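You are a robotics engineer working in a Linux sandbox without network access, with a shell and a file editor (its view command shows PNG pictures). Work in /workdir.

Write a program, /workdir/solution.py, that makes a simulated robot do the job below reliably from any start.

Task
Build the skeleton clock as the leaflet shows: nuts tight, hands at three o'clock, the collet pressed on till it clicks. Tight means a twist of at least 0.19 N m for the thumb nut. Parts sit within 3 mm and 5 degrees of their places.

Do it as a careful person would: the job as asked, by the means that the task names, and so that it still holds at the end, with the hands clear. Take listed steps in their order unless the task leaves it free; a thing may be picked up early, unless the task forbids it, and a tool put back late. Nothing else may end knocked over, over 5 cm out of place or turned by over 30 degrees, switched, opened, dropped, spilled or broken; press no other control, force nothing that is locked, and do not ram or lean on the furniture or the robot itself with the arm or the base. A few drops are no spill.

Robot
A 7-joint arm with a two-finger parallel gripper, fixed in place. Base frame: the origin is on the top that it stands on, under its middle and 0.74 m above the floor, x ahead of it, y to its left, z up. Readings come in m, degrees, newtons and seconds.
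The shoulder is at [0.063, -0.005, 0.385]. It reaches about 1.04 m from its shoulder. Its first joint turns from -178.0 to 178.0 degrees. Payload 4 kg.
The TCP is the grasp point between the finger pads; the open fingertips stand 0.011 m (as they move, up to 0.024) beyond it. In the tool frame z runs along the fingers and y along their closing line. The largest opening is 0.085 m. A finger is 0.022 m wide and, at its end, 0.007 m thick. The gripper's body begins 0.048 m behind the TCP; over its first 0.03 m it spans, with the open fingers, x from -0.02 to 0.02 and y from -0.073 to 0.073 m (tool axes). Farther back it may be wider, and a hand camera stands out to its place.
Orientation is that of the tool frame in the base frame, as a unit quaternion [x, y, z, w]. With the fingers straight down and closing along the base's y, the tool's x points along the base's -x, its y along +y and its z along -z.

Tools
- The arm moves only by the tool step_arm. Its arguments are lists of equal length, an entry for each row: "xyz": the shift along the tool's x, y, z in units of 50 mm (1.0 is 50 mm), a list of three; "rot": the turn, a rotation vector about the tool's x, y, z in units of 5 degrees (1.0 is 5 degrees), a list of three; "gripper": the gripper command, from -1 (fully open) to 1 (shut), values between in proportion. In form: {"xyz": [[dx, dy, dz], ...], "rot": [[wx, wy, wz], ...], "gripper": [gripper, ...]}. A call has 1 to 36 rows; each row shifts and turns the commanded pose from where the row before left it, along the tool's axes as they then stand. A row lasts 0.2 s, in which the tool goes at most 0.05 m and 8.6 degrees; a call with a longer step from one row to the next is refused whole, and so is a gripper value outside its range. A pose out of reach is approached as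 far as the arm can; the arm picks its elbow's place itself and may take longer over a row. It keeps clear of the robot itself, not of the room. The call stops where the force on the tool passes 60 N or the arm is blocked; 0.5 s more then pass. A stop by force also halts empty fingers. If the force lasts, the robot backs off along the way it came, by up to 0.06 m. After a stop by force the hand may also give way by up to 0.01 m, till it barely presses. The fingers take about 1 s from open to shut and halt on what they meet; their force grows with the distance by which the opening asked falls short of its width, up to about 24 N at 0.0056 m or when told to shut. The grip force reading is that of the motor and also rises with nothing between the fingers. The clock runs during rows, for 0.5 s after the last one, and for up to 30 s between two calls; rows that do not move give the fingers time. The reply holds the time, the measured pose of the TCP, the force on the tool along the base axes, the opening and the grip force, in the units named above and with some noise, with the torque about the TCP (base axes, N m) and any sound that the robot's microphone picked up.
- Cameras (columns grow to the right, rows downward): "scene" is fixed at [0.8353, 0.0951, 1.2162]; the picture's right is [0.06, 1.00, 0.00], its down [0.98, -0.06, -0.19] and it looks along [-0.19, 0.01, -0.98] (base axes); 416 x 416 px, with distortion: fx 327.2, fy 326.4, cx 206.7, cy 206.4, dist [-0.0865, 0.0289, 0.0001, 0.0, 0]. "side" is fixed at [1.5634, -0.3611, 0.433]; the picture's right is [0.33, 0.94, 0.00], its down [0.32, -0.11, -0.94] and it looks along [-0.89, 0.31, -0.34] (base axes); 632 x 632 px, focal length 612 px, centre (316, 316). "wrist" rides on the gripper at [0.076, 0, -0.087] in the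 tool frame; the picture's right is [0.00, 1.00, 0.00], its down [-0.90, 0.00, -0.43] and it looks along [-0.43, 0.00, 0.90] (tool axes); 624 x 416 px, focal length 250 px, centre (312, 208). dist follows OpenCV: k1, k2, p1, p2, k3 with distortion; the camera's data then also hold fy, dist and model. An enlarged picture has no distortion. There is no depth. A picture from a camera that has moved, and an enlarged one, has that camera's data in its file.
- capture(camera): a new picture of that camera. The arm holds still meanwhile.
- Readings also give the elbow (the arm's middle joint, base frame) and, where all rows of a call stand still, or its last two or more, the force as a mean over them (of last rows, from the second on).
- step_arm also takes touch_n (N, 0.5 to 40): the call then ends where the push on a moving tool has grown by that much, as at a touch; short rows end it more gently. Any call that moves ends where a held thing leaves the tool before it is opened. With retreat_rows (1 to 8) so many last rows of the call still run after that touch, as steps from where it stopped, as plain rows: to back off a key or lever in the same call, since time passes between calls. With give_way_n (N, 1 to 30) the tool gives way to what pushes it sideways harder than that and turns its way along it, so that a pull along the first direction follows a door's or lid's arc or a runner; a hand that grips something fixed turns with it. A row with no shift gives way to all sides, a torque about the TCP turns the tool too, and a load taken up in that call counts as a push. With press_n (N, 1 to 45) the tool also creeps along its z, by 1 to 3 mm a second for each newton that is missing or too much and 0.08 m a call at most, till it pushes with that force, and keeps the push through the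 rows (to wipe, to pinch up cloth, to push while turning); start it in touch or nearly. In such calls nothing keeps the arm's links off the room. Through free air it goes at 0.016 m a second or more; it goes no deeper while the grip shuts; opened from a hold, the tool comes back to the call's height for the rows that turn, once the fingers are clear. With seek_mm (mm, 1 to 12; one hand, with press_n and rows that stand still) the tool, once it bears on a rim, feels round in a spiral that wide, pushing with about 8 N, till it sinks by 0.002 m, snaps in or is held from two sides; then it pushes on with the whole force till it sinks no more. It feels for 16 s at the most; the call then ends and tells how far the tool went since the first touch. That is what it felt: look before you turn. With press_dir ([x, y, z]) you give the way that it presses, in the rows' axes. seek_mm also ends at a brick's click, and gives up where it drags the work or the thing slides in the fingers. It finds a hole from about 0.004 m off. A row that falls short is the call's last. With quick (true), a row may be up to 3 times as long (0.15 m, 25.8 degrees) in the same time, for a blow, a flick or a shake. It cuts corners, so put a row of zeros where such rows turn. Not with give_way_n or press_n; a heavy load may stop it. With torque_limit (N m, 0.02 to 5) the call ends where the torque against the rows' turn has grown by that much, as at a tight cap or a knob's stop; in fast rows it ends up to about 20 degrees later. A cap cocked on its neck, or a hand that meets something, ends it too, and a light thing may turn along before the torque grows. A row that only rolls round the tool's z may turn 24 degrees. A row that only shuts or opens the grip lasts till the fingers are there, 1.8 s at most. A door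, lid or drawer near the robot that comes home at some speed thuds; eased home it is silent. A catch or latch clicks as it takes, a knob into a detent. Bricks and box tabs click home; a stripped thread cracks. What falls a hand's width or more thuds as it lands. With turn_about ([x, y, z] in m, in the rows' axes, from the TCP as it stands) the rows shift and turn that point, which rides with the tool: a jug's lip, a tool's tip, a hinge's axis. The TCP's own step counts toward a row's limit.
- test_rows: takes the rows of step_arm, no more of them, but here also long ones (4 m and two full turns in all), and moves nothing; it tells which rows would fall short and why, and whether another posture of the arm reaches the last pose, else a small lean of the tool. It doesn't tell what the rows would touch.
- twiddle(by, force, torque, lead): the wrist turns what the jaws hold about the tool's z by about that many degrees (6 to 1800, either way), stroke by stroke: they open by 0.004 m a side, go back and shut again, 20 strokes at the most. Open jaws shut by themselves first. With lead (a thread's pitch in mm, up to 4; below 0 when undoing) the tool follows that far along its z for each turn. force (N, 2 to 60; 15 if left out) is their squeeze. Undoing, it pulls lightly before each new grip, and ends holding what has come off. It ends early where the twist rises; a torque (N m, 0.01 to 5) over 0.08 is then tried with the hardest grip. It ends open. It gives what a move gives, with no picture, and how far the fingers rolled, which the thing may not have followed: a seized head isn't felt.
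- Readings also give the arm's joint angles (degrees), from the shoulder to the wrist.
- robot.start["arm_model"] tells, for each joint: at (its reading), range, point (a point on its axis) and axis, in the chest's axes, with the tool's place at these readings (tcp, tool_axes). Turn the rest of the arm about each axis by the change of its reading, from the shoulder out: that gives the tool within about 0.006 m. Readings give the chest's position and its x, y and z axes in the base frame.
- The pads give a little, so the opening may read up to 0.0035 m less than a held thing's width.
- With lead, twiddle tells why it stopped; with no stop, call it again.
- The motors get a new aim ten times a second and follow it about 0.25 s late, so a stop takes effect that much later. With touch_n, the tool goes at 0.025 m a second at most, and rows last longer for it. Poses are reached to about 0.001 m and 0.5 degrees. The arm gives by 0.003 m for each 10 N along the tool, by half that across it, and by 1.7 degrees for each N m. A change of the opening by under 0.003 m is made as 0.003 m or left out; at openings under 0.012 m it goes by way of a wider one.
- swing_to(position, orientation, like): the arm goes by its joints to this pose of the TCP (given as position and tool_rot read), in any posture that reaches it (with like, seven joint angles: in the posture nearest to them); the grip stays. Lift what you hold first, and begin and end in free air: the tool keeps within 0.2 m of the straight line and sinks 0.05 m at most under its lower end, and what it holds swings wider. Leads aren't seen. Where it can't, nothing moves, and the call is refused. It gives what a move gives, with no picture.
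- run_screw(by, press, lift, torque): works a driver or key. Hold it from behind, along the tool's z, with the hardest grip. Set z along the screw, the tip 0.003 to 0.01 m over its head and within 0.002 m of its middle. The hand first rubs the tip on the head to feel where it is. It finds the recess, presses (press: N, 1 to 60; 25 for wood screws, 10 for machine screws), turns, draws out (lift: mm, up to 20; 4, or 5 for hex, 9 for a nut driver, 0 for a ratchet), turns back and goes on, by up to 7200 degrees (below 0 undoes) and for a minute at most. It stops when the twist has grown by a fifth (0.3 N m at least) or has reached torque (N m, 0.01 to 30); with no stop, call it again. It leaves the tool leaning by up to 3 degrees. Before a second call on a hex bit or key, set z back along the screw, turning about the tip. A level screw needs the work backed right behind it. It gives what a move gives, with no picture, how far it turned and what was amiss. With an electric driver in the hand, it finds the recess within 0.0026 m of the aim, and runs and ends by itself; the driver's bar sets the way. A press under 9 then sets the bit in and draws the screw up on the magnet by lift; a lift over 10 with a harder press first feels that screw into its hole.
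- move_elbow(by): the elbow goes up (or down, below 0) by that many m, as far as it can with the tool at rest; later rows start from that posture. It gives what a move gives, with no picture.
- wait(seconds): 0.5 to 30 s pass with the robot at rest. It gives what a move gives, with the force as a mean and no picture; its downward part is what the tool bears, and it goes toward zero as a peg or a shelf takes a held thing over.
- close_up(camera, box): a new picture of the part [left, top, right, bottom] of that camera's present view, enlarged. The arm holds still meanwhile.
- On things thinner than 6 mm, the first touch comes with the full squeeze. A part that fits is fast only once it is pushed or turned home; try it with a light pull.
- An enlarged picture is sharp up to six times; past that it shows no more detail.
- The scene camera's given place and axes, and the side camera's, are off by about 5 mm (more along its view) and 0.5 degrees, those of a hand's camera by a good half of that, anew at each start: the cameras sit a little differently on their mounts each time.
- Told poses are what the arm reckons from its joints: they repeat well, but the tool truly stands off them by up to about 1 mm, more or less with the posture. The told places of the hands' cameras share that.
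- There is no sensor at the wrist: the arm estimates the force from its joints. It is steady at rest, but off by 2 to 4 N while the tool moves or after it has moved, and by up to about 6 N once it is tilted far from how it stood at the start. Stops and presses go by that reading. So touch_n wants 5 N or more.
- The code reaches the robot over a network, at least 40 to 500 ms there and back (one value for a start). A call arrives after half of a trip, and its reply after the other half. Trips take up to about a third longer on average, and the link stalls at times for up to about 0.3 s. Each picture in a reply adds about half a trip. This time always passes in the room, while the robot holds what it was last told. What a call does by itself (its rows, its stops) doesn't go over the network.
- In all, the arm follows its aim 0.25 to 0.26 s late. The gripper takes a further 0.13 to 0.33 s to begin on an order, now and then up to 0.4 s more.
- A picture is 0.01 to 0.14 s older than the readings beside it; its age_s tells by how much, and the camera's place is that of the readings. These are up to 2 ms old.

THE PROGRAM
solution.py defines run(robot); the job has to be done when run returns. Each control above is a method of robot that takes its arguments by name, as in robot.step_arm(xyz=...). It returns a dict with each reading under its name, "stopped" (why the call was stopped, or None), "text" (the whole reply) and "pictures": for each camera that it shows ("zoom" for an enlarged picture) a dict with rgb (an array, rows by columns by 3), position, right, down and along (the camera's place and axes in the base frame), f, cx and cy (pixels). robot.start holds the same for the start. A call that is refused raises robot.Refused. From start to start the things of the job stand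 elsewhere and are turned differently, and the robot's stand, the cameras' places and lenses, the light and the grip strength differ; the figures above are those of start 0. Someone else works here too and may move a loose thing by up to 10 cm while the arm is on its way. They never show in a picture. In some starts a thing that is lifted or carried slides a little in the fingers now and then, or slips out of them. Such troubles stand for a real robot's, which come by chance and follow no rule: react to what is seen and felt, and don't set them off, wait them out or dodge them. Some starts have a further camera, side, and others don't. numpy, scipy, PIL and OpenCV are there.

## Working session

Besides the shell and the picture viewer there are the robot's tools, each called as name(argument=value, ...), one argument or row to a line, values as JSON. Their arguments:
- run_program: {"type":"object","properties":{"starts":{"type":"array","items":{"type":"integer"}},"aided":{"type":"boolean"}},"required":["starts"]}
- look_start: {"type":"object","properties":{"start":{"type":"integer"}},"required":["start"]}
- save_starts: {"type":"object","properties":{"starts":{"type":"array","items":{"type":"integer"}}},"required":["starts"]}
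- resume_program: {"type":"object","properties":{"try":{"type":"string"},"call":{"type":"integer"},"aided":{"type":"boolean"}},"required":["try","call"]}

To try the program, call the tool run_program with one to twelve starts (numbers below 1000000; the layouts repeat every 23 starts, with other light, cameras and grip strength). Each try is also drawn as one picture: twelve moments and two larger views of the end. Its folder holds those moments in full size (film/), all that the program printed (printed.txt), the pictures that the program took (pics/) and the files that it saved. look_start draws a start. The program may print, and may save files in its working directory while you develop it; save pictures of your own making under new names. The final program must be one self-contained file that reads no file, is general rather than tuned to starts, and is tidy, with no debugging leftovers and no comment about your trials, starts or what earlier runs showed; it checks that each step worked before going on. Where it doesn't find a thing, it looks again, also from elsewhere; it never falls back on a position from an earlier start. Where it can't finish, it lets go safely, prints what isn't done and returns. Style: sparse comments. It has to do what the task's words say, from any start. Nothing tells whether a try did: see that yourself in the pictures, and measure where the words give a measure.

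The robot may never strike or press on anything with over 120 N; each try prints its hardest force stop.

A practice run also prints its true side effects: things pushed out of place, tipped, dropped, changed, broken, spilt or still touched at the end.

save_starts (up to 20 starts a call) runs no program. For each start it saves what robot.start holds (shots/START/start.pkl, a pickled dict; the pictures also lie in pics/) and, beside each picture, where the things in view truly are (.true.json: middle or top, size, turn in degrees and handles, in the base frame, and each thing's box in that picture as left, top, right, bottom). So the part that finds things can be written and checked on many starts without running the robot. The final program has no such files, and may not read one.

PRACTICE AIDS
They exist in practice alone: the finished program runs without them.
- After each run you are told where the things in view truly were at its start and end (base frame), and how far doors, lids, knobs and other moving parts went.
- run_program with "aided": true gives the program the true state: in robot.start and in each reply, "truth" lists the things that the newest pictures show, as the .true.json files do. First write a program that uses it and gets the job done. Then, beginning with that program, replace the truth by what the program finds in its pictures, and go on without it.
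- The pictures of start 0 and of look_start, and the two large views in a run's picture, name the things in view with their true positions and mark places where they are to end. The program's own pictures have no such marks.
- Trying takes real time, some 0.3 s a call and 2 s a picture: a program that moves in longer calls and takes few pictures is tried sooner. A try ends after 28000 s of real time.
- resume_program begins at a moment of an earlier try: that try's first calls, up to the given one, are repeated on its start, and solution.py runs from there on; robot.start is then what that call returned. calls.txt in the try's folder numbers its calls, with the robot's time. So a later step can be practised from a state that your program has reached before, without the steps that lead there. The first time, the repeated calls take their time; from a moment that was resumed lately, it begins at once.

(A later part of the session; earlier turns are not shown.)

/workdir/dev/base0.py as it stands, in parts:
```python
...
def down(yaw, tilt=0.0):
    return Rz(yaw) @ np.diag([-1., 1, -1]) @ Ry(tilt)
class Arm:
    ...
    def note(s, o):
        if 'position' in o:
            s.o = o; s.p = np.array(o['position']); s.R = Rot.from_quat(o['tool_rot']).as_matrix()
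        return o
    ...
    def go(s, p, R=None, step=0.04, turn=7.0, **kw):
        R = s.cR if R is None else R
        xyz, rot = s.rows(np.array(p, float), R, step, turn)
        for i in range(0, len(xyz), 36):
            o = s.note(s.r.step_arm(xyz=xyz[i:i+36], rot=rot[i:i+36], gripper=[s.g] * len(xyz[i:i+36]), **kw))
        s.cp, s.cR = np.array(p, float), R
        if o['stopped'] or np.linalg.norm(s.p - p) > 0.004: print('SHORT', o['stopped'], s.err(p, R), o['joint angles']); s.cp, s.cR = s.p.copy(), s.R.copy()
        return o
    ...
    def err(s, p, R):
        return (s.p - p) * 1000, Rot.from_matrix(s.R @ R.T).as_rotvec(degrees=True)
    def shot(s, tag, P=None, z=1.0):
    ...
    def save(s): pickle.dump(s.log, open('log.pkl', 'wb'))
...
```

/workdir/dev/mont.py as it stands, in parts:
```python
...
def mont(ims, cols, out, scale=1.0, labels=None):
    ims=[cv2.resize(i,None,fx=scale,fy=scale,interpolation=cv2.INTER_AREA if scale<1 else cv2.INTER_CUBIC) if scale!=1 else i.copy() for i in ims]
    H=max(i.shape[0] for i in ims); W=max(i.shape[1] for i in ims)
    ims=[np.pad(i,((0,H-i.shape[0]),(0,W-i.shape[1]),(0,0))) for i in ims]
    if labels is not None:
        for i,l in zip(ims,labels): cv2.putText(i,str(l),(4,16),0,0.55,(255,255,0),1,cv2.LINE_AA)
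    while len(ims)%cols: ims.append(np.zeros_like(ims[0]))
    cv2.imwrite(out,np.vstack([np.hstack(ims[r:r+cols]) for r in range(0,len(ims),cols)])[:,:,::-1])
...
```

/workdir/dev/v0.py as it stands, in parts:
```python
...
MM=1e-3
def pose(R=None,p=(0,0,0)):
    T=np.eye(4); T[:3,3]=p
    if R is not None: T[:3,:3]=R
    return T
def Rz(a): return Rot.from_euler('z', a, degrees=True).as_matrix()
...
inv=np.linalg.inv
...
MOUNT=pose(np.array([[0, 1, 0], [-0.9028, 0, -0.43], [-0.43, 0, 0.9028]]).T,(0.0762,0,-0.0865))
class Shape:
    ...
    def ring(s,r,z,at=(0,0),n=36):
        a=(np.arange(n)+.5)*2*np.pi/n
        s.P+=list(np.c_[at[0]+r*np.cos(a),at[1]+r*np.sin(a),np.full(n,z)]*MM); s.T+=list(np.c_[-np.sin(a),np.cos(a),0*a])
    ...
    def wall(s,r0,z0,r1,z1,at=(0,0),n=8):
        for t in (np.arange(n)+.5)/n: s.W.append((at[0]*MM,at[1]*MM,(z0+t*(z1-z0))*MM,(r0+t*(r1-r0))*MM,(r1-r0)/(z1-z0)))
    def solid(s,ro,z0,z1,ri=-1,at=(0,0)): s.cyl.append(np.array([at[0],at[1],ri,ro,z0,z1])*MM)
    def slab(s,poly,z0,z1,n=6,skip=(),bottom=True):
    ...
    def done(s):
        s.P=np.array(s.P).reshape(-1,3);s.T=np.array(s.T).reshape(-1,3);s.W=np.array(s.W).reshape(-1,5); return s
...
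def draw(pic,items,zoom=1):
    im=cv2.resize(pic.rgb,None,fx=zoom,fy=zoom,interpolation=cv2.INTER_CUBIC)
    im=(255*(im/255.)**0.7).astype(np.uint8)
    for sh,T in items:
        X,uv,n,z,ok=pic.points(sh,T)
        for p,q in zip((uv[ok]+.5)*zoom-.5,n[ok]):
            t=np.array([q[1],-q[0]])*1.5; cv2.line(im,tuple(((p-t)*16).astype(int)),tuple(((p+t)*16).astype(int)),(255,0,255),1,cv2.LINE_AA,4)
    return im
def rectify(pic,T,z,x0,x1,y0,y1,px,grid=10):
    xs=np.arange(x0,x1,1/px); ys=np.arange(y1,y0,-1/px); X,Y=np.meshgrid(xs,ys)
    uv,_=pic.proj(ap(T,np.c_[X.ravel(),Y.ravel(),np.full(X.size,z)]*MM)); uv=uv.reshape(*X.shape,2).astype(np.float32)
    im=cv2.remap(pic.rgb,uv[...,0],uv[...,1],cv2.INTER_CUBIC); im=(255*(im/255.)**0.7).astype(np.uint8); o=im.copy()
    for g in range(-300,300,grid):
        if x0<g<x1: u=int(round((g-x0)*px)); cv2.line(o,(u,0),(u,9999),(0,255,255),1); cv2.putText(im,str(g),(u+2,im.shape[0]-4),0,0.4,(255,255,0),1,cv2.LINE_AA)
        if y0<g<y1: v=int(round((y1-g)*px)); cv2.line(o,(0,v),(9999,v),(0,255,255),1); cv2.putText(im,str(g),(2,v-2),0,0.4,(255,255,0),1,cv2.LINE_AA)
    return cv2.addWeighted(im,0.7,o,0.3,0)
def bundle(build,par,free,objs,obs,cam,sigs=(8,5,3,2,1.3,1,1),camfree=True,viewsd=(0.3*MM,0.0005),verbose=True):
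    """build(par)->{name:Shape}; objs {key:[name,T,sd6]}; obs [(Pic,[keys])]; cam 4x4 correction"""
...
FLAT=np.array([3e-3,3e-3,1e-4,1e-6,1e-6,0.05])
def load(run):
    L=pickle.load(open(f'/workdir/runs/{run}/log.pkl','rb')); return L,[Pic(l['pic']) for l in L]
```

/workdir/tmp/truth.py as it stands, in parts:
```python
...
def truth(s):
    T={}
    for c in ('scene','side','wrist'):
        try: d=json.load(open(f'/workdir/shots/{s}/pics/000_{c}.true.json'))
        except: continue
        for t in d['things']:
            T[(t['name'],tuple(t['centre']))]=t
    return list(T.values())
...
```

View /workdir/tmp/m.png

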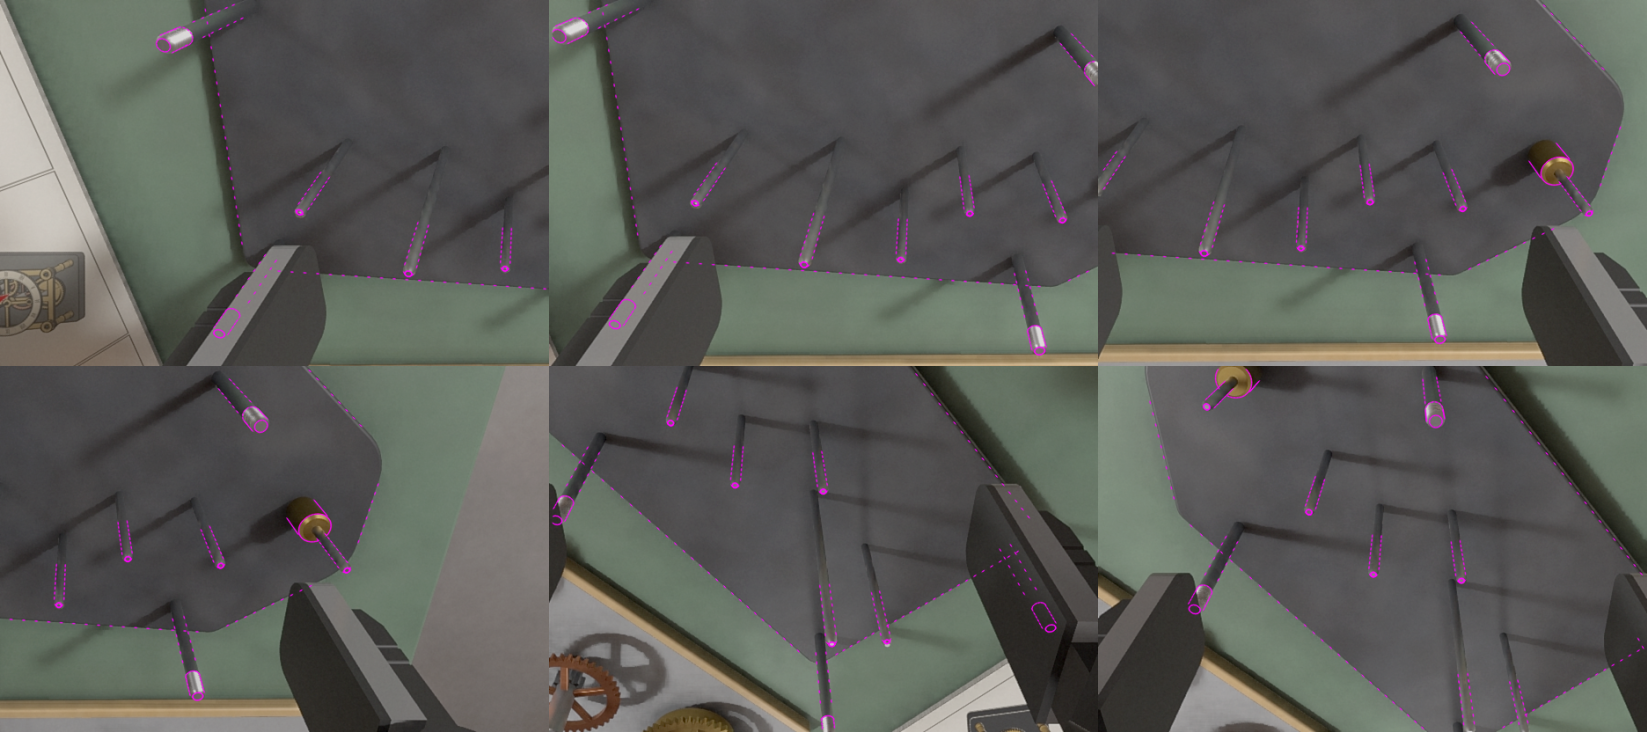

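```bash
cd /workdir && cat > dev/m4.py <<'EOF'
import sys; sys.path[:0]=['/workdir/dev','/workdir/tmp']
from v0 import *; from mont import mont; from truth import truth
L,P=load('006_start0'); TT={t['name']:t for t in truth(0)}
cam,o0,_=pickle.load(open('/workdir/tmp/c006.pkl','rb'))
for p in P: p.T=p.told@cam
def fr(n,dy=0): t=TT[n]; return pose(Rz(t['yaw']),(*t['centre'][:2],t['foot_top_z'][0]))@pose(None,(0,dy*MM,0))
def hub(s,r,h,lo,at=(0,0),c=.6,cr=3.1,br=2.3):
    s.ring(r-c,h,at); s.ring(r,h-c,at); s.ring(cr,h,at); s.ring(br,h-.8,at); s.wall(r,lo,r,h-1,at); s.solid(r,0,h-c,br,at); s.solid(r-c,h-1,h,cr,at)
def build(p):
    S={}
    for k in 'escb':
        s=Shape(); hub(s,6,47,1); s.ring(6,0); s.ring(p[k+'ri'],p[k+'z1'],n=70); s.ring(p[k+'ri'],p[k+'z0'],n=70); s.solid(p[k+'ri']+5,p[k+'z0'],p[k+'z1'],p[k+'ri'])
        if k=='b': s.ring(p['dr'],p['dz'],n=60); s.solid(p['dr'],0,p['dz'])
        S[k]=s.done()
    s=Shape(); hub(s,6,47,1); s.ring(6,0)
    for k in (-1,1):
        a=np.array([k*p['ax'],p['ay']]); n=np.array([-a[1],a[0]])/np.hypot(*a)*p['aw']
        s.slab([n,a+n,a-n,-n],p['az0'],p['az1'],8,skip=(1,3)); x=k*p['ax']; w=p['aw']
        s.slab([(x-w,p['ay']),(x-w,p['at']),(x+w,p['at']),(x+w,p['ay'])],p['az0'],p['az1'],(5,3,5,0),skip=(3,))
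    S['a']=s.done()
    for k in 'mh':
        s=Shape(); hub(s,p['hr'],p['hh'],1,c=p['hc']); s.ring(p['hr'],.5); w=p[k+'w']
        s.slab([(-w,7),(-w,p[k+'y0']+3),(w,p[k+'y0']+3),(w,7)],0,p['ht'],10,skip=(1,3))
        s.slab([(0,p[k+'y0']),(-p[k+'x1'],p[k+'y1']),(0,p[k+'y2']),(p[k+'x1'],p[k+'y1'])],0,p['ht2'],5)
        S[k]=s.done()
    s=Shape(); hub(s,p['rh'],p['rz'],1); hub(s,p['rh2'],p['rz2'],1,(0,-44)); 
    s.ring(p['ro'],p['rt'],n=90); s.ring(p['ri'],p['rt'],n=90); s.ring(p['ro'],p['rb'],n=90); s.ring(p['ri'],p['rb'],n=90); s.solid(p['ro'],p['rb'],p['rt'],p['ri'])
    w=p['sw']
    for k in (-1,1): s.slab([(k*9,-w),(k*49,-w),(k*49,w),(k*9,w)],p['s0'],p['s1'],12,skip=(1,3))
    s.slab([(-w,-9),(-w,-36),(w,-36),(w,-9)],p['s0'],p['s1'],10,skip=(1,3))
    S['r']=s.done()
    return S
par=dict(eri=15,ez1=32,ez0=28,sri=19.5,sz1=27,sz0=23,cri=24,cz1=21,cz0=17,bri=29.5,bz1=15,bz0=11,dr=27,dz=10,ax=22.5,ay=-8.5,aw=2.4,az0=29,az1=33,at=-21,hr=7,hh=10,hc=.6,ht=2,ht2=2.1,mw=1.8,my0=43,mx1=4,my1=48.5,my2=59,hw=2.1,hy0=20.5,hx1=6.5,hy1=26,hy2=37,rh=8,rz=10,rh2=7,rz2=10,ro=69,ri=50,rt=11,rb=7,sw=3,s0=6,s1=9)
objs={};obs=[]
for k,n,i0,dy in (('e','steel escape gear',0,0),('m','minute hand',4,-26.5),('h','hour hand',8,-15.5),('a','pallet anchor',12,8),('s','small brass gear',16,0),('c','large copper gear',20,0),('b','spring barrel',24,0),('r','chapter ring',28,0)):
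    objs[k]=[k,o0[n][1] if n in o0 else fr(n,dy),FLAT]; obs+=[(P[i],[k]) for i in range(i0,i0+4)]
cam=bundle(build,par,[],objs,obs,cam,sigs=(-25,4,2),camfree=False)
cam=bundle(build,par,list(par),objs,obs,cam,sigs=(12,9,7,5,4,3,2,1.5,1.3),camfree=False)
S=build(par)
mont([draw(P[i],[(S[k],objs[k][1])]) for k,i in (('e',2),('s',18),('c',22),('b',26),('a',14),('h',10),('m',6),('r',30),('r',28))],3,'/workdir/tmp/m.png',0.88)
EOF
time python3 dev/m4.py
```

```text
fit 0.714 
cam [0.751 0.939 2.718] [-0.265 -0.05  -0.029] view rms [0.097 0.12  0.154 0.005 0.003 0.001]
fit 0.788 eri=14.41(0.03) ez1=33.63(0.06) ez0=30.68(0.11) sri=19.41(0.04) sz1=28.59(0.07) sz0=25.73(0.11) cri=24.17(0.05) cz1=22.93(0.14) cz0=21.10(0.12) bri=29.37(0.07) bz1=13.89(0.13) bz0=11.28(0.16) dr=26.78(0.05) dz=13.30(0.11) ax=22.64(0.05) ay=-8.90(0.08) aw=2.47(0.03) az0=30.95(0.09) az1=33.38(0.07) at=-21.90(0.09) hr=6.98(0.02) hh=9.71(0.06) hc=0.61(0.03) ht=1.48(0.09) ht2=1.60(0.09) mw=1.78(0.04) my0=42.76(0.46) mx1=3.93(0.11) my1=48.88(0.24) my2=59.76(0.42) hw=1.79(0.04) hy0=20.88(0.18) hx1=6.48(0.10) hy1=26.93(0.13) hy2=37.91(0.22) rh=8.90(0.06) rz=10.21(0.26) rh2=7.48(0.06) rz2=10.16(0.28) ro=68.94(0.09) ri=50.73(0.08) rt=10.37(0.26) rb=7.33(0.27) sw=3.07(0.06) s0=7.95(0.30) s1=9.44(0.27)
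cam [0.751 0.939 2.718] [-0.265 -0.05  -0.029] view rms [0.109 0.087 0.1   0.005 0.004 0.002]
real	0m13.028s
user	0m22.943s
sys	0m0.359s
```

View /workdir/tmp/m.png

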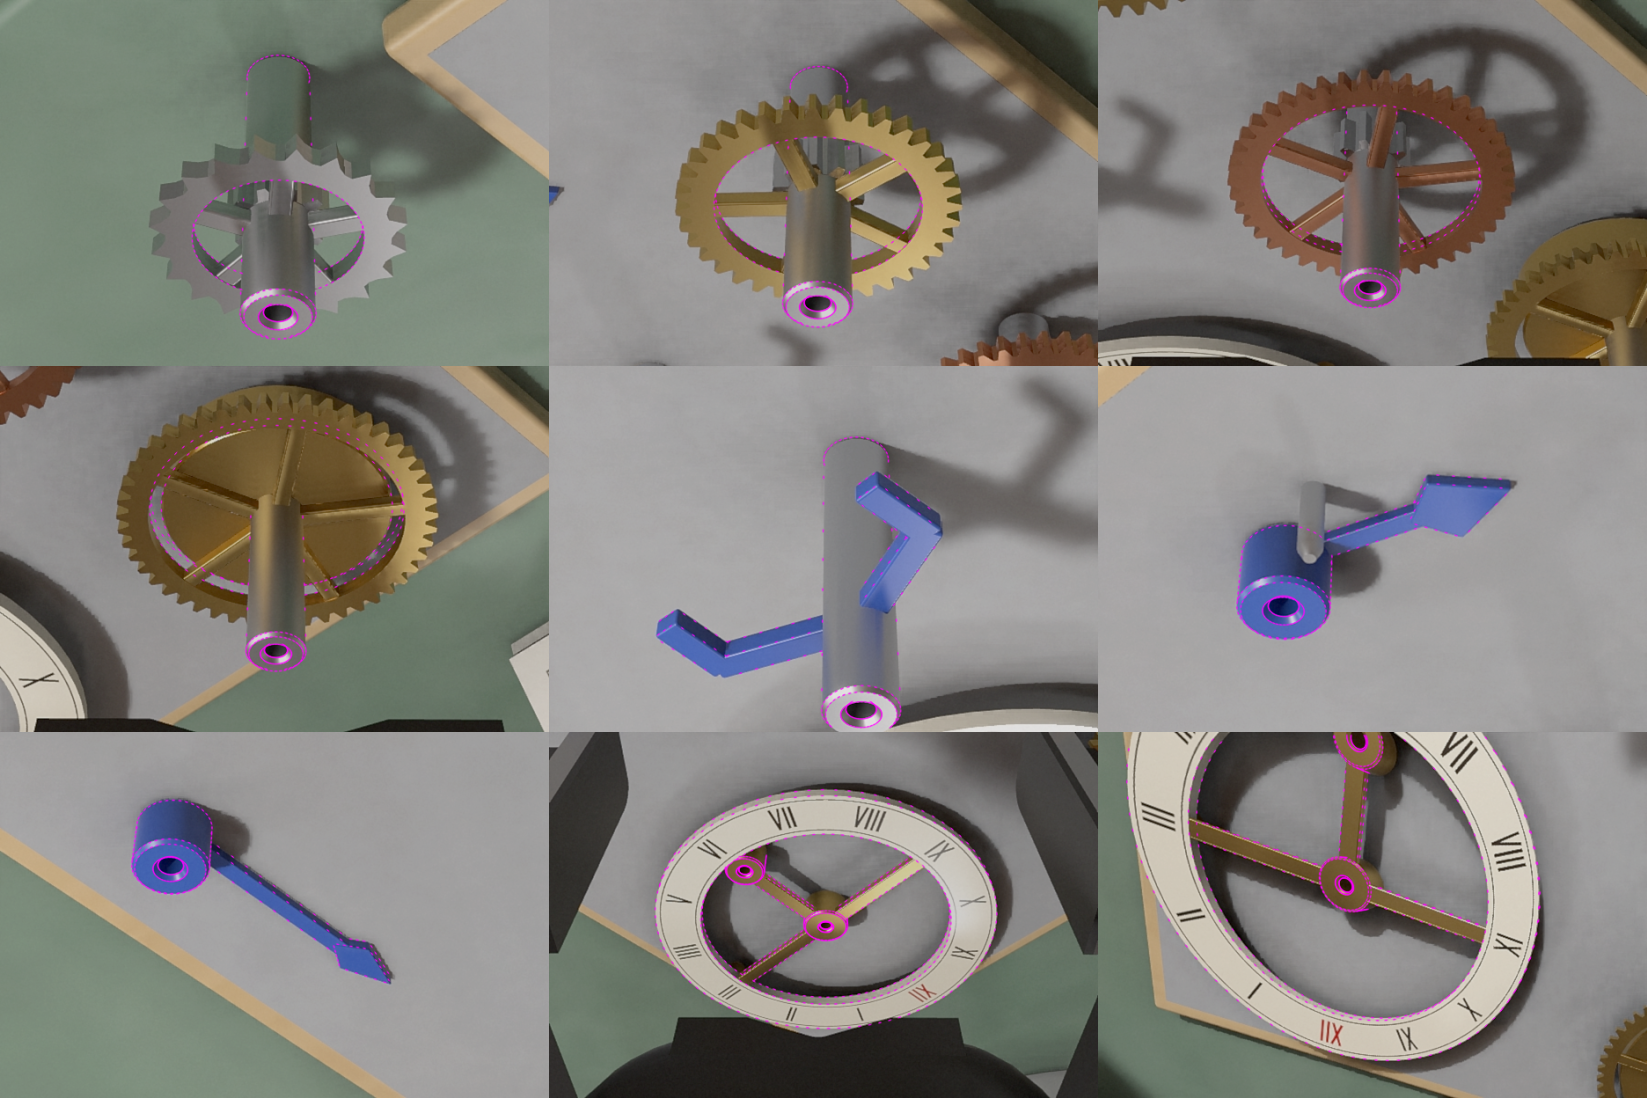

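```bash
cd /workdir && cat > dev/m5.py <<'EOF'
import sys; sys.path[:0]=['/workdir/dev','/workdir/tmp']
from v0 import *; from mont import mont
L,P=load('007_start10')
def build(p):
    S={}
    s=Shape(); s.ring(p['pr'],48); s.ring(p['pc'],48); s.ring(p['pb'],47.2); s.ring(p['pr'],0); s.wall(p['pr'],44,p['pr'],48,n=4); s.wall(p['pr'],0,p['pr'],4,n=4)
    s.wall(p['pw'],9,p['pw'],19); s.wall(p['pw'],29,p['pw'],39); s.wall(p['pm'],23.5,p['pm'],24.5,n=2); s.solid(p['pr'],43,48,p['pc']); s.solid(p['pw'],0,47.2,p['pb']); s.solid(p['pr'],0,5,p['pb']); S['p']=s.done()
    s=Shape(); s.ring(p['nr'],p['nh'],n=70); s.ring(p['nc'],p['nh']); s.ring(p['nb'],p['nh']-.8); s.ring(p['ni'],p['nh']); s.ring(p['nr'],0,n=70); s.wall(p['nr'],0,p['nr'],12); s.solid(p['nr'],0,p['nh']-.8,p['nb']); s.solid(p['nr'],11,p['nh'],p['nc']); S['n']=s.done()
    s=Shape(); s.ring(p['kr']-p['kc'],28); s.ring(p['kr'],28-p['kc']); s.ring(p['kb'],28); s.ring(2.3,27.2); s.wall(p['kr'],19,p['kr'],27); s.ring(p['kr'],p['kz']); s.solid(p['kr'],10,27.4,2.3)
    s.ring(p['br'],0,n=70); a=np.radians(np.arange(0,75,8)); r=p['br']*np.cos(a); z=p['b0']+p['bh']*np.sin(a)
    for i in range(len(a)-1): s.wall(r[i],z[i],r[i+1],z[i+1],n=2); s.solid(r[i+1]-.3,0,z[i+1])
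    S['b']=s.done()
    s=Shape(); s.wall(p['cr'],0,p['cr'],9); s.ring(p['cr'],0); s.ring(p['cr'],p['ch']); s.solid(p['cr'],0,p['ch']); s.ring(p['c2'],p['ch2'])
    a=np.radians(np.arange(0,85,12)); r=p['c2']*np.cos(a); z=p['ch2']+p['cd']*np.sin(a)
    for i in range(len(a)-1): s.wall(r[i],z[i],r[i+1],z[i+1],n=2); s.solid(r[i+1]-.3,0,z[i+1])
    S['c']=s.done()
    s=Shape(); t=4
    def boss(at,r,c,b): s.ring(r,t,at,24); s.ring(c,t,at,16); s.ring(b,t-.8,at,16); s.solid(r,0,t,c,at)
    for x in (-p['sx'],p['sx']):
        for y in (p['ya'],p['ys']): boss((x,y),p['r1'],p['c1'],p['b1'])
    for at in ((0,0),(0,p['yb']),(p['x3'],p['y3']),(0,p['ye']),(0,p['ya'])): boss(at,p['r2'],p['c2b'],p['b2'])
    def bar(a,b,w,n): a,b=np.array(a,float),np.array(b,float); d=(b-a)/np.linalg.norm(b-a); m=np.array([-d[1],d[0]])*w; s.slab([a+m,b+m,b-m,a-m],0,t,n,skip=(1,3))
    X=p['sx']
    for x in (-X,X): bar((x,p['ys']+9),(x,p['ya']-9),p['w1'],20)
    for y in (p['ys'],p['ya']): bar((-X+9,y),(X-9,y),p['w2'],14)
    bar((0,p['ys']+7),(0,p['ya']-8),p['w3'],24); bar((7,p['y3']),(X-7,p['y3']),p['w4'],8)
    S['l']=s.done()
    return S
par=dict(pr=7.5,pc=4.1,pb=3.3,pw=6.2,pm=7.5,nr=12.8,nh=12,nc=4.2,nb=3.4,ni=7,kr=7,kc=.6,kb=3.1,kz=18,br=26,b0=0,bh=19,cr=7,ch=10,c2=6.5,ch2=11,cd=3,sx=58,ya=90,ys=-80,yb=-44,x3=23.8,y3=30.6,ye=55,r1=9.5,c1=4.2,b1=3.4,r2=8.5,c2b=3.3,b2=2.5,w1=6,w2=6,w3=6,w4=6)
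objs={'p':['p',pose(None,(0.363,-0.329,0.009)),FLAT],'n':['n',pose(None,(0.352,-0.274,0.009)),FLAT],'b':['b',pose(None,(0.316,-0.429,0.009)),FLAT],'c':['c',pose(None,(0.367,-0.396,0.009)),FLAT],'l':['l',pose(Rz(47),(0.221,-0.296,0.021))@pose(None,(0,-.005,0)),FLAT]}
obs=[(P[i],[k]) for k,i0 in zip('pnbc',(0,4,8,12)) for i in (i0,i0+1)]+[(P[i],['l']) for i in range(16,26)]+[(P[36],['l','p','n','b'])]
cam=bundle(build,par,[],objs,obs,np.eye(4),sigs=(-100,-40,-15,4,2))
cam=bundle(build,par,list(par),objs,obs,cam,sigs=(9,7,5,4,3,2,1.5,1.3))
for k,o in objs.items(): print(k,o[1][:3,3]*1000)
pickle.dump(cam,open('/workdir/tmp/c007.pkl','wb'))
S=build(par)
for p in P: 
    if p.T is p.told: p.T=p.told@cam
mont([draw(P[i],[(S[k],objs[k][1])]) for k,i in (('p',1),('n',5),('b',9),('c',13),('l',24),('l',19))],3,'/workdir/tmp/m.png',0.88)
ims=[]
for i in (43,47):
    tool=P[i].told@inv(MOUNT); print(L[i]['w'])
    ims.append(rectify(P[i],tool@pose(np.array([[0,0,1],[1,0,0],[0,1,0]]),(0,0,0)),11,-30,30,-25,35,9,5))
mont(ims,2,'/workdir/tmp/m1.png')
EOF
time python3 dev/m5.py
```

```text
fit 0.735 
cam [ 0.605  1.146 -0.655] [ 0.099 -0.121  0.122] view rms [0.03  0.077 0.092 0.003 0.002 0.001]
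fit 0.727 pr=7.88(0.04) pc=4.24(0.04) pb=3.39(0.04) pw=6.38(0.08) pm=7.84(0.22) nr=12.26(0.05) nh=11.36(0.18) nc=4.16(0.04) nb=3.07(0.04) ni=6.68(0.05) kr=7.01(0.05) kc=0.67(0.07) kb=3.26(0.06) kz=18.00(3.00) br=25.55(0.12) b0=2.09(0.95) bh=18.86(1.72) cr=6.97(0.05) ch=8.96(0.25) c2=6.18(0.04) ch2=11.42(0.23) cd=1.26(1.10) sx=57.89(0.09) ya=89.64(0.18) ys=-79.67(0.14) yb=-43.62(0.13) x3=23.90(0.09) y3=30.56(0.10) ye=54.31(0.14) r1=9.05(0.07) c1=4.04(0.09) b1=3.47(0.09) r2=8.70(0.04) c2b=2.74(0.03) b2=2.50(3.00) w1=5.66(0.05) w2=5.62(0.06) w3=5.98(0.04) w4=5.95(0.08)
cam [ 0.78   0.935 -0.26 ] [ 0.104 -0.162  0.112] view rms [0.05  0.083 0.083 0.003 0.001 0.001]
p [ 362.631 -329.226    9.027]
n [ 351.346 -273.632    8.99 ]
b [ 315.689 -428.88     9.019]
c [ 366.942 -399.23     9.006]
l [ 224.18  -299.672   20.958]
0.0148
0.0
real	0m11.593s
user	0m20.231s
sys	0m0.251s
```

View /workdir/tmp/m.png

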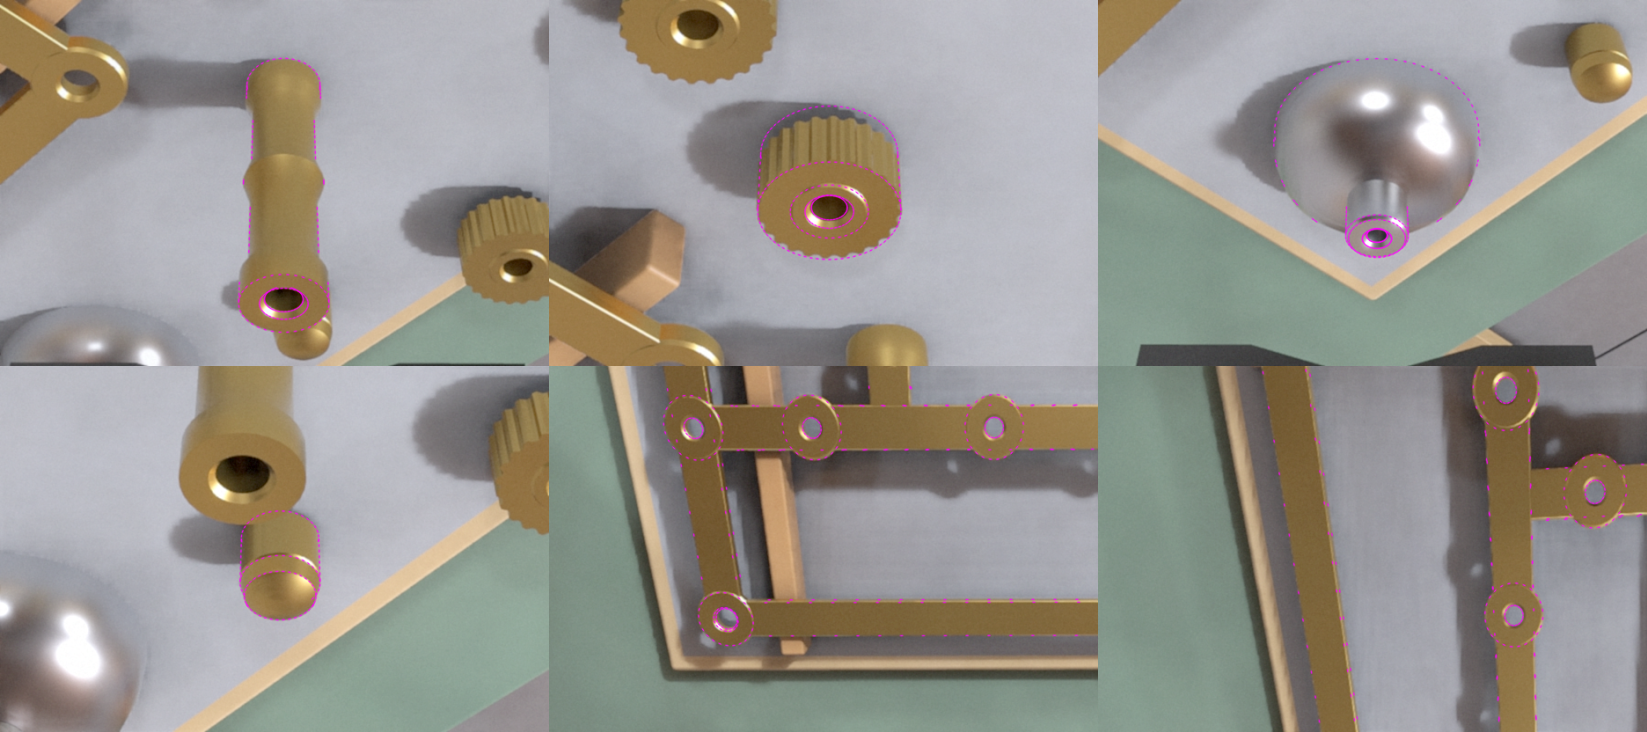

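View /workdir/tmp/m1.png

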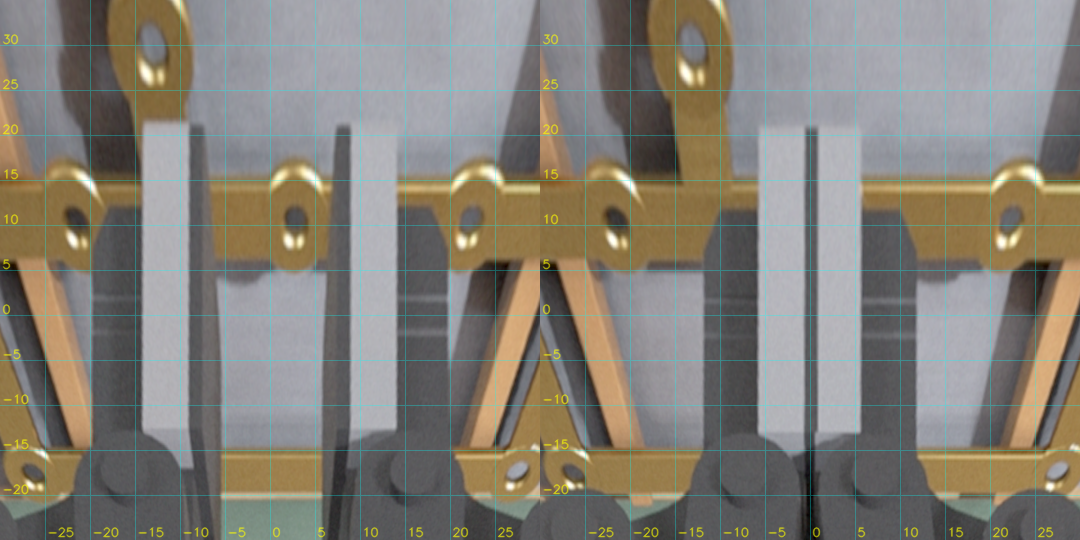

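```bash
cd /workdir && cat dev/base0.py > solution.py; cat >> solution.py <<'EOF'
def run(robot):
    a = Arm(robot); t0=time.time()
    L=[]
    def sw(p,R,like):
        t=a.o['time_s']; o=a.note(robot.swing_to(position=list(p),orientation=list(Rot.from_matrix(R).as_quat()),like=like)); a.cp,a.cR=np.array(p),R
        print('swing',round(o['time_s']-t,1),a.err(p,R),o['joint angles'],o['stopped'])
    def mount():
        a.note(robot.wait(seconds=1.0)); p=a.shot('w'); M=np.array([p['right'],p['down'],p['along']]).T
        print('   mount',1000*a.R.T@(p['position']-a.p),a.err(a.cp,a.cR))
    def tiles():
        a.log.append(dict(tag='scene',pic=robot.close_up(camera='scene',box=[0,0,416,416])['pictures']['zoom']))
    for az in (-55,-15,25):
        p=np.array([0.06,0,0.33])+Rz(az)@[0.45,0,0]; sw(p,down(az+180),[az,30,0,85,0,65,0]); mount()
    p=np.array([0.06,0,0.5])+Rz(110)@[0.35,0,0]; sw(p,down(110+180),[110,10,0,85,0,85,0]); mount()
    tiles()
    for v in (0,139,277):
        for u in (0,139,277): a.log.append(dict(tag='scene',pic=robot.close_up(camera='scene',box=[u,v,u+139,v+139])['pictures']['zoom']))
    a.log.append(dict(tag='side',pic=robot.capture(camera='side')['pictures']['side']))
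    print(time.time()-t0, t0)
    a.save()
EOF
```

```text
(no output)
```

run_program(
  starts=[1,11,13,14],
)

```text
start 1: the program crashed; ended at 19 s after 10 calls; force stops 0; side effects: none; picture: runs/008_start1/film.png
truly, at the start (base frame, m): slate clock back middle [0.526, -0.082, 0.054], turned -127.0 degrees; clock pillar middle [0.193, -0.105, 0.024], turned 7.0 degrees; clock pillar middle [0.351, -0.113, 0.033], turned -127.0 degrees; clock pillar middle [0.294, -0.059, 0.033], turned -130.0 degrees; clock pillar middle [0.443, -0.24, 0.033], turned 42.0 degrees; spring barrel middle [0.594, 0.167, 0.033], turned 47.0 degrees; large copper gear middle [0.645, 0.085, 0.033], turned 114.0 degrees; small brass gear middle [0.721, 0.032, 0.033], turned 47.0 degrees; steel escape gear middle [0.76, -0.076, 0.015], turned -85.0 degrees; pallet anchor middle [0.785, 0.063, 0.033], turned 137.0 degrees; pierced clock plate middle [0.258, -0.255, 0.023], turned 45.0 degrees; clock bell middle [0.349, -0.391, 0.023], turned 45.0 degrees; chapter ring middle [0.713, 0.254, 0.015], turned 47.0 degrees; hour hand middle [0.872, 0.055, 0.005], turned 98.0 degrees; minute hand middle [0.857, 0.186, 0.014], turned 47.0 degrees; thumb nut middle [0.39, -0.237, 0.015], turned -135.0 degrees
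truly, at the end (base frame, m): slate clock back middle [0.526, -0.082, 0.054], turned -127.0 degrees; clock pillar middle [0.193, -0.105, 0.024], turned 7.0 degrees; clock pillar middle [0.351, -0.113, 0.033], turned -127.0 degrees; clock pillar middle [0.294, -0.059, 0.033], turned -130.0 degrees; clock pillar middle [0.443, -0.24, 0.033], turned 42.0 degrees; spring barrel middle [0.594, 0.167, 0.033], turned 47.0 degrees; large copper gear middle [0.645, 0.085, 0.033], turned 114.0 degrees; small brass gear middle [0.721, 0.032, 0.033], turned 47.0 degrees; steel escape gear middle [0.76, -0.076, 0.015], turned -85.0 degrees; pallet anchor middle [0.785, 0.063, 0.033], turned 137.0 degrees; pierced clock plate middle [0.258, -0.255, 0.023], turned 45.0 degrees; clock bell middle [0.349, -0.391, 0.023], turned 45.0 degrees; chapter ring middle [0.713, 0.254, 0.015], turned 47.0 degrees; hour hand middle [0.872, 0.055, 0.005], turned 98.0 degrees; minute hand middle [0.857, 0.186, 0.014], turned 47.0 degrees; thumb nut middle [0.39, -0.237, 0.015], turned -135.0 degrees
swing 7.9 (array([-0.5094,  0.1184,  0.    ]), array([ 0.1545,  0.0487, -0.0261])) [-57.1, 23.3, -2.7, 91.6, 1.1, 65.4, -1.0] None
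   mount [ 76.4394  -0.9904 -86.2057] (array([-0.3094,  0.2184, -0.1   ]), array([ 0.1545,  0.0487, -0.0261]))
swing 2.8 (array([-0.0666,  0.3686, -0.3   ]), array([-0.2124,  0.1436,  0.0532])) [-17.7, 23.3, -3.9, 91.7, 1.9, 65.2, -1.7] None
   mount [ 76.4844  -0.958  -86.3341] (array([-0.1666, -0.0314, -0.2   ]), array([-0.0987,  0.1286, -0.0605]))
swing 2.8 (array([0.0615, 0.7218, 0.2   ]), array([-0.2237, -0.0496, -0.1785])) [22.4, 23.3, -3.7, 91.6, 1.9, 65.3, -1.8] None
   mount [ 77.2788  -0.1692 -86.2847] (array([ 0.0615,  0.2218, -0.1   ]), array([-0.1366,  0.087 , -0.1785]))
Traceback (most recent call last):
  File "solution.py", line 70, in run
    p=np.array([0.06,0,0.5])+Rz(110)@[0.35,0,0]; sw(p,down(110+180),[110,10,0,85,0,85,0]); mount()
                                                 ~~^^^^^^^^^^^^^^^^^^^^^^^^^^^^^^^^^^^^^^
  File "solution.py", line 61, in sw
    t=a.o['time_s']; o=a.note(robot.swing_to(position=list(p),orientation=list(Rot.from_matrix(R).as_quat()),like=like)); a.cp,a.cR=np.array(p),R
                              ~~~~~~~~~~~~~~^^^^^^^^^^^^^^^^^^^^^^^^^^^^^^^^^^^^^^^^^^^^^^^^^^^^^^^^^^^^^^^^^^^^^^^^^^^
Refused: it found no way there; nothing moved

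start 11: the program crashed; ended at 21 s after 10 calls; force stops 0; side effects: none; picture: runs/008_start11/film.png
truly, at the start (base frame, m): slate clock back middle [0.545, -0.071, 0.054], turned -124.0 degrees; clock pillar middle [0.304, -0.097, 0.033], turned 133.0 degrees; clock pillar middle [0.347, -0.221, 0.033], turned 48.0 degrees; clock pillar middle [0.193, -0.116, 0.007], turned 47.0 degrees; clock pillar middle [0.347, -0.155, 0.033], turned -166.0 degrees; spring barrel middle [0.593, 0.164, 0.033], turned 45.0 degrees; large copper gear middle [0.66, 0.097, 0.033], turned 45.0 degrees; small brass gear middle [0.716, 0.026, 0.033], turned 45.0 degrees; steel escape gear middle [0.944, 0.192, 0.024], turned -68.0 degrees; pallet anchor middle [0.757, 0.113, 0.033], turned 45.0 degrees; pierced clock plate middle [0.25, -0.264, 0.023], turned 46.0 degrees; clock bell middle [0.343, -0.398, 0.023], turned 46.0 degrees; chapter ring middle [0.693, 0.241, 0.015], turned -137.0 degrees; hour hand middle [0.863, 0.073, 0.014], turned 114.0 degrees; minute hand middle [0.857, 0.176, 0.014], turned 45.0 degrees; thumb nut middle [0.381, -0.243, 0.015], turned -134.0 degrees
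truly, at the end (base frame, m): slate clock back middle [0.545, -0.071, 0.054], turned -124.0 degrees; clock pillar middle [0.304, -0.097, 0.033], turned 133.0 degrees; clock pillar middle [0.347, -0.221, 0.033], turned 48.0 degrees; clock pillar middle [0.193, -0.116, 0.007], turned 47.0 degrees; clock pillar middle [0.347, -0.155, 0.033], turned -166.0 degrees; spring barrel middle [0.593, 0.164, 0.033], turned 45.0 degrees; large copper gear middle [0.66, 0.097, 0.033], turned 45.0 degrees; small brass gear middle [0.716, 0.026, 0.033], turned 45.0 degrees; steel escape gear middle [0.944, 0.192, 0.024], turned -68.0 degrees; pallet anchor middle [0.757, 0.113, 0.033], turned 45.0 degrees; pierced clock plate middle [0.25, -0.264, 0.023], turned 46.0 degrees; clock bell middle [0.343, -0.398, 0.023], turned 46.0 degrees; chapter ring middle [0.693, 0.241, 0.015], turned -137.0 degrees; hour hand middle [0.863, 0.073, 0.014], turned 114.0 degrees; minute hand middle [0.857, 0.176, 0.014], turned 45.0 degrees; thumb nut middle [0.381, -0.243, 0.015], turned -134.0 degrees
swing 7.9 (array([ 0.1906, -0.0816,  0.2   ]), array([ 0.0529,  0.1016, -0.2823])) [-57.5, 23.2, -3.4, 91.6, 1.5, 65.3, -1.6] None
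   mount [ 76.6458   0.7365 -86.4353] (array([ 0.1906, -0.0816,  0.2   ]), array([ 0.0529,  0.1016, -0.2823]))
swing 3.2 (array([ 0.2334,  0.2686, -0.2   ]), array([ 0.2271, -0.0299,  0.0681])) [-18.3, 23.2, -4.4, 91.8, 1.7, 65.0, -1.4] None
   mount [ 76.2105   0.7248 -86.5432] (array([ 0.2334, -0.2314, -0.3   ]), array([ 0.2273, -0.0299,  0.0532]))
swing 3.2 (array([-0.3385,  0.6218, -0.3   ]), array([ 0.0496, -0.2237, -0.1785])) [22.4, 23.1, -3.6, 92.0, 1.6, 64.8, -1.6] None
   mount [ 75.8423   0.7265 -86.5729] (array([-0.2385,  0.1218, -0.3   ]), array([ 0.1615, -0.1989, -0.2903]))
Traceback (most recent call last):
  File "solution.py", line 70, in run
    p=np.array([0.06,0,0.5])+Rz(110)@[0.35,0,0]; sw(p,down(110+180),[110,10,0,85,0,85,0]); mount()
                                                 ~~^^^^^^^^^^^^^^^^^^^^^^^^^^^^^^^^^^^^^^
  File "solution.py", line 61, in sw
    t=a.o['time_s']; o=a.note(robot.swing_to(position=list(p),orientation=list(Rot.from_matrix(R).as_quat()),like=like)); a.cp,a.cR=np.array(p),R
                              ~~~~~~~~~~~~~~^^^^^^^^^^^^^^^^^^^^^^^^^^^^^^^^^^^^^^^^^^^^^^^^^^^^^^^^^^^^^^^^^^^^^^^^^^^
Refused: it found no way there; nothing moved

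start 13: the program crashed; ended at 20 s after 10 calls; force stops 0; side effects: none; picture: runs/008_start13/film.png
truly, at the start (base frame, m): slate clock back middle [0.515, -0.034, 0.054], turned 45.0 degrees; clock pillar middle [0.221, -0.086, 0.008], turned 46.0 degrees; clock pillar middle [0.412, -0.278, 0.033], turned 170.0 degrees; clock pillar middle [0.281, -0.088, 0.033], turned -145.0 degrees; clock pillar middle [0.317, -0.123, 0.033], turned -134.0 degrees; spring barrel middle [0.593, 0.164, 0.033], turned 45.0 degrees; large copper gear middle [0.66, 0.097, 0.033], turned 45.0 degrees; small brass gear middle [0.74, 0.009, 0.033], turned -156.0 degrees; steel escape gear middle [0.909, 0.253, 0.024], turned 61.0 degrees; pallet anchor middle [0.788, 0.145, 0.033], turned 118.0 degrees; pierced clock plate middle [0.258, -0.255, 0.023], turned 45.0 degrees; clock bell middle [0.641, -0.175, 0.014], turned 67.0 degrees; chapter ring middle [0.714, 0.248, 0.015], turned 45.0 degrees; hour hand middle [0.897, 0.077, 0.007], turned -143.0 degrees; minute hand middle [0.857, 0.176, 0.014], turned 45.0 degrees; thumb nut middle [0.39, -0.237, 0.015], turned -135.0 degrees
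truly, at the end (base frame, m): slate clock back middle [0.515, -0.034, 0.054], turned 45.0 degrees; clock pillar middle [0.221, -0.086, 0.008], turned 46.0 degrees; clock pillar middle [0.412, -0.278, 0.033], turned 170.0 degrees; clock pillar middle [0.281, -0.088, 0.033], turned -145.0 degrees; clock pillar middle [0.317, -0.123, 0.033], turned -134.0 degrees; spring barrel middle [0.593, 0.164, 0.033], turned 45.0 degrees; large copper gear middle [0.66, 0.097, 0.033], turned 45.0 degrees; small brass gear middle [0.74, 0.009, 0.033], turned -156.0 degrees; steel escape gear middle [0.909, 0.253, 0.024], turned 61.0 degrees; pallet anchor middle [0.788, 0.145, 0.033], turned 118.0 degrees; pierced clock plate middle [0.258, -0.255, 0.023], turned 45.0 degrees; clock bell middle [0.641, -0.175, 0.014], turned 67.0 degrees; chapter ring middle [0.714, 0.248, 0.015], turned 45.0 degrees; hour hand middle [0.897, 0.077, 0.007], turned -143.0 degrees; minute hand middle [0.857, 0.176, 0.014], turned 45.0 degrees; thumb nut middle [0.39, -0.237, 0.015], turned -135.0 degrees
swing 7.8 (array([ 0.1906,  0.0184, -0.2   ]), array([ 0.2563, -0.0042, -0.1807])) [-57.2, 23.3, -2.8, 91.6, 1.1, 65.3, -1.0] None
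   mount [ 76.9848   0.5489 -86.2815] (array([ 0.1906,  0.0184, -0.1   ]), array([ 0.2563, -0.0042, -0.1807]))
swing 3.2 (array([ 0.3334,  0.7686, -0.6   ]), array([-0.257 , -0.1972,  0.1816])) [-18.1, 23.1, -4.5, 92.0, 2.2, 64.7, -1.8] None
   mount [ 76.5144   0.9029 -86.3552] (array([ 0.1334,  0.3686, -0.6   ]), array([-0.257 , -0.1972,  0.0681]))
swing 3.1 (array([-0.3385,  0.1218,  0.6   ]), array([ 0.0496, -0.2238,  0.07  ])) [22.6, 23.0, -3.2, 91.9, 1.4, 64.9, -1.2] None
   mount [ 76.1864   0.7768 -86.0711] (array([-0.1385, -0.3782,  0.5   ]), array([ 0.1615, -0.199 , -0.0419]))
Traceback (most recent call last):
  File "solution.py", line 70, in run
    p=np.array([0.06,0,0.5])+Rz(110)@[0.35,0,0]; sw(p,down(110+180),[110,10,0,85,0,85,0]); mount()
                                                 ~~^^^^^^^^^^^^^^^^^^^^^^^^^^^^^^^^^^^^^^
  File "solution.py", line 61, in sw
    t=a.o['time_s']; o=a.note(robot.swing_to(position=list(p),orientation=list(Rot.from_matrix(R).as_quat()),like=like)); a.cp,a.cR=np.array(p),R
                              ~~~~~~~~~~~~~~^^^^^^^^^^^^^^^^^^^^^^^^^^^^^^^^^^^^^^^^^^^^^^^^^^^^^^^^^^^^^^^^^^^^^^^^^^^
Refused: it found no way there; nothing moved

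start 14: the program crashed; ended at 19 s after 10 calls; force stops 0; side effects: none; picture: runs/008_start14/film.png
truly, at the start (base frame, m): slate clock back middle [0.514, -0.035, 0.054], turned 35.0 degrees; clock pillar middle [0.164, -0.083, 0.024], turned 171.0 degrees; clock pillar middle [0.323, -0.146, 0.033], turned 29.0 degrees; clock pillar middle [0.306, -0.082, 0.033], turned 22.0 degrees; clock pillar middle [0.286, -0.154, 0.033], turned -73.0 degrees; spring barrel middle [0.593, 0.164, 0.033], turned 45.0 degrees; large copper gear middle [0.66, 0.097, 0.033], turned 45.0 degrees; small brass gear middle [0.716, 0.026, 0.033], turned 45.0 degrees; steel escape gear middle [0.718, -0.101, 0.024], turned -147.0 degrees; pallet anchor middle [0.781, 0.122, 0.033], turned -121.0 degrees; pierced clock plate middle [0.257, -0.26, 0.023], turned 45.0 degrees; clock bell middle [0.346, -0.396, 0.023], turned 45.0 degrees; chapter ring middle [0.722, 0.298, 0.015], turned 101.0 degrees; hour hand middle [0.942, 0.098, 0.005], turned 43.0 degrees; minute hand middle [0.857, 0.176, 0.014], turned 45.0 degrees; thumb nut middle [0.388, -0.242, 0.015], turned -135.0 degrees
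truly, at the end (base frame, m): slate clock back middle [0.514, -0.035, 0.054], turned 35.0 degrees; clock pillar middle [0.164, -0.083, 0.024], turned 171.0 degrees; clock pillar middle [0.323, -0.146, 0.033], turned 29.0 degrees; clock pillar middle [0.306, -0.082, 0.033], turned 22.0 degrees; clock pillar middle [0.286, -0.154, 0.033], turned -73.0 degrees; spring barrel middle [0.593, 0.164, 0.033], turned 45.0 degrees; large copper gear middle [0.66, 0.097, 0.033], turned 45.0 degrees; small brass gear middle [0.716, 0.026, 0.033], turned 45.0 degrees; steel escape gear middle [0.718, -0.101, 0.024], turned -147.0 degrees; pallet anchor middle [0.781, 0.122, 0.033], turned -121.0 degrees; pierced clock plate middle [0.257, -0.26, 0.023], turned 45.0 degrees; clock bell middle [0.346, -0.396, 0.023], turned 45.0 degrees; chapter ring middle [0.722, 0.298, 0.015], turned 101.0 degrees; hour hand middle [0.942, 0.098, 0.005], turned 43.0 degrees; minute hand middle [0.857, 0.176, 0.014], turned 45.0 degrees; thumb nut middle [0.388, -0.242, 0.015], turned -135.0 degrees
swing 7.8 (array([-0.0094, -0.3816,  0.1   ]), array([-0.3621, -0.1992, -0.1807])) [-57.5, 23.0, -3.3, 92.1, 1.4, 64.6, -1.2] None
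   mount [ 75.6945   0.3449 -86.6625] (array([-0.0094, -0.2816,  0.    ]), array([-0.2074, -0.1504, -0.2823]))
swing 2.9 (array([ 0.3334,  0.1686, -0.2   ]), array([0.1285, 0.0986, 0.0681])) [-17.7, 23.3, -3.5, 91.7, 1.4, 65.1, -1.1] None
   mount [ 75.5432   0.0526 -86.3903] (array([ 0.1334, -0.1314, -0.3   ]), array([0.2423, 0.0837, 0.0532]))
swing 2.9 (array([-0.1385,  0.3218, -0.1   ]), array([ 0.0496, -0.2237, -0.1785])) [22.4, 23.1, -3.6, 91.9, 1.5, 64.9, -1.5] None
   mount [ 75.8599  -0.4351 -86.519 ] (array([-0.1385,  0.0218, -0.1   ]), array([ 0.1367, -0.0871, -0.2903]))
Traceback (most recent call last):
  File "solution.py", line 70, in run
    p=np.array([0.06,0,0.5])+Rz(110)@[0.35,0,0]; sw(p,down(110+180),[110,10,0,85,0,85,0]); mount()
                                                 ~~^^^^^^^^^^^^^^^^^^^^^^^^^^^^^^^^^^^^^^
  File "solution.py", line 61, in sw
    t=a.o['time_s']; o=a.note(robot.swing_to(position=list(p),orientation=list(Rot.from_matrix(R).as_quat()),like=like)); a.cp,a.cR=np.array(p),R
                              ~~~~~~~~~~~~~~^^^^^^^^^^^^^^^^^^^^^^^^^^^^^^^^^^^^^^^^^^^^^^^^^^^^^^^^^^^^^^^^^^^^^^^^^^^
Refused: it found no way there; nothing moved
```

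```bash
cd /workdir; tail -qn1 runs/*_start{1,11,13,14}/printed.txt; ls runs
```

```text
Refused: it found no way there; nothing moved
Refused: it found no way there; nothing moved
Refused: it found no way there; nothing moved
Refused: it found no way there; nothing moved
003_start10
004_start10
005_start10
006_start0
007_start10
008_start1
008_start11
008_start13
008_start14
```

```bash
cd /workdir && cat dev/base0.py > solution.py; cat >> solution.py <<'EOF'
def run(robot):
    a = Arm(robot); t0=time.time()
    def st(n):
        print(n,a.o['time_s'],a.o['joint angles'],a.o['elbow'],a.o.get("joints allow a turn about the tool's z of"),a.err(a.cp,a.cR),a.o['stopped'])
    def roll(d):
        n=int(np.ceil(abs(d)/23)); a.note(robot.step_arm(xyz=[[0,0,0]]*n,rot=[[0,0,d/n/5]]*n,gripper=[-1]*n)); a.cR=a.cR@Rz(d); st('roll')
    st('start')
    roll(a.o['joint angles'][6]*(1 if 1 else -1))
    for az in (-55,25,-20):
        p=np.array([0.06,0,0.35])+Rz(az)@[0.45,0,0]; a.go(p,down(az+180),0.048); st('go')
    a.go(a.cp,down(70)); st('slow roll')
    a.note(robot.move_elbow(by=0.1)); st('elbow')
    roll(a.o['joint angles'][6])
    a.note(robot.move_elbow(by=0.1)); st('elbow')
    p=np.array([0.06,0,0.45])+Rz(-20)@[0.25,0,0]; a.go(p,down(160),0.048); st('park')
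    a.log.append(dict(tag='scene',pic=robot.close_up(camera='scene',box=[0,0,416,416])['pictures']['zoom']))
    for v in (0,139,277):
        for u in (0,139,277): a.log.append(dict(tag='scene',pic=robot.close_up(camera='scene',box=[u,v,u+139,v+139])['pictures']['zoom']))
    a.log.append(dict(tag='side',pic=robot.capture(camera='side')['pictures']['side']))
    print(time.time()-t0, t0)
    a.save()
EOF
```

```text
(no output)
```

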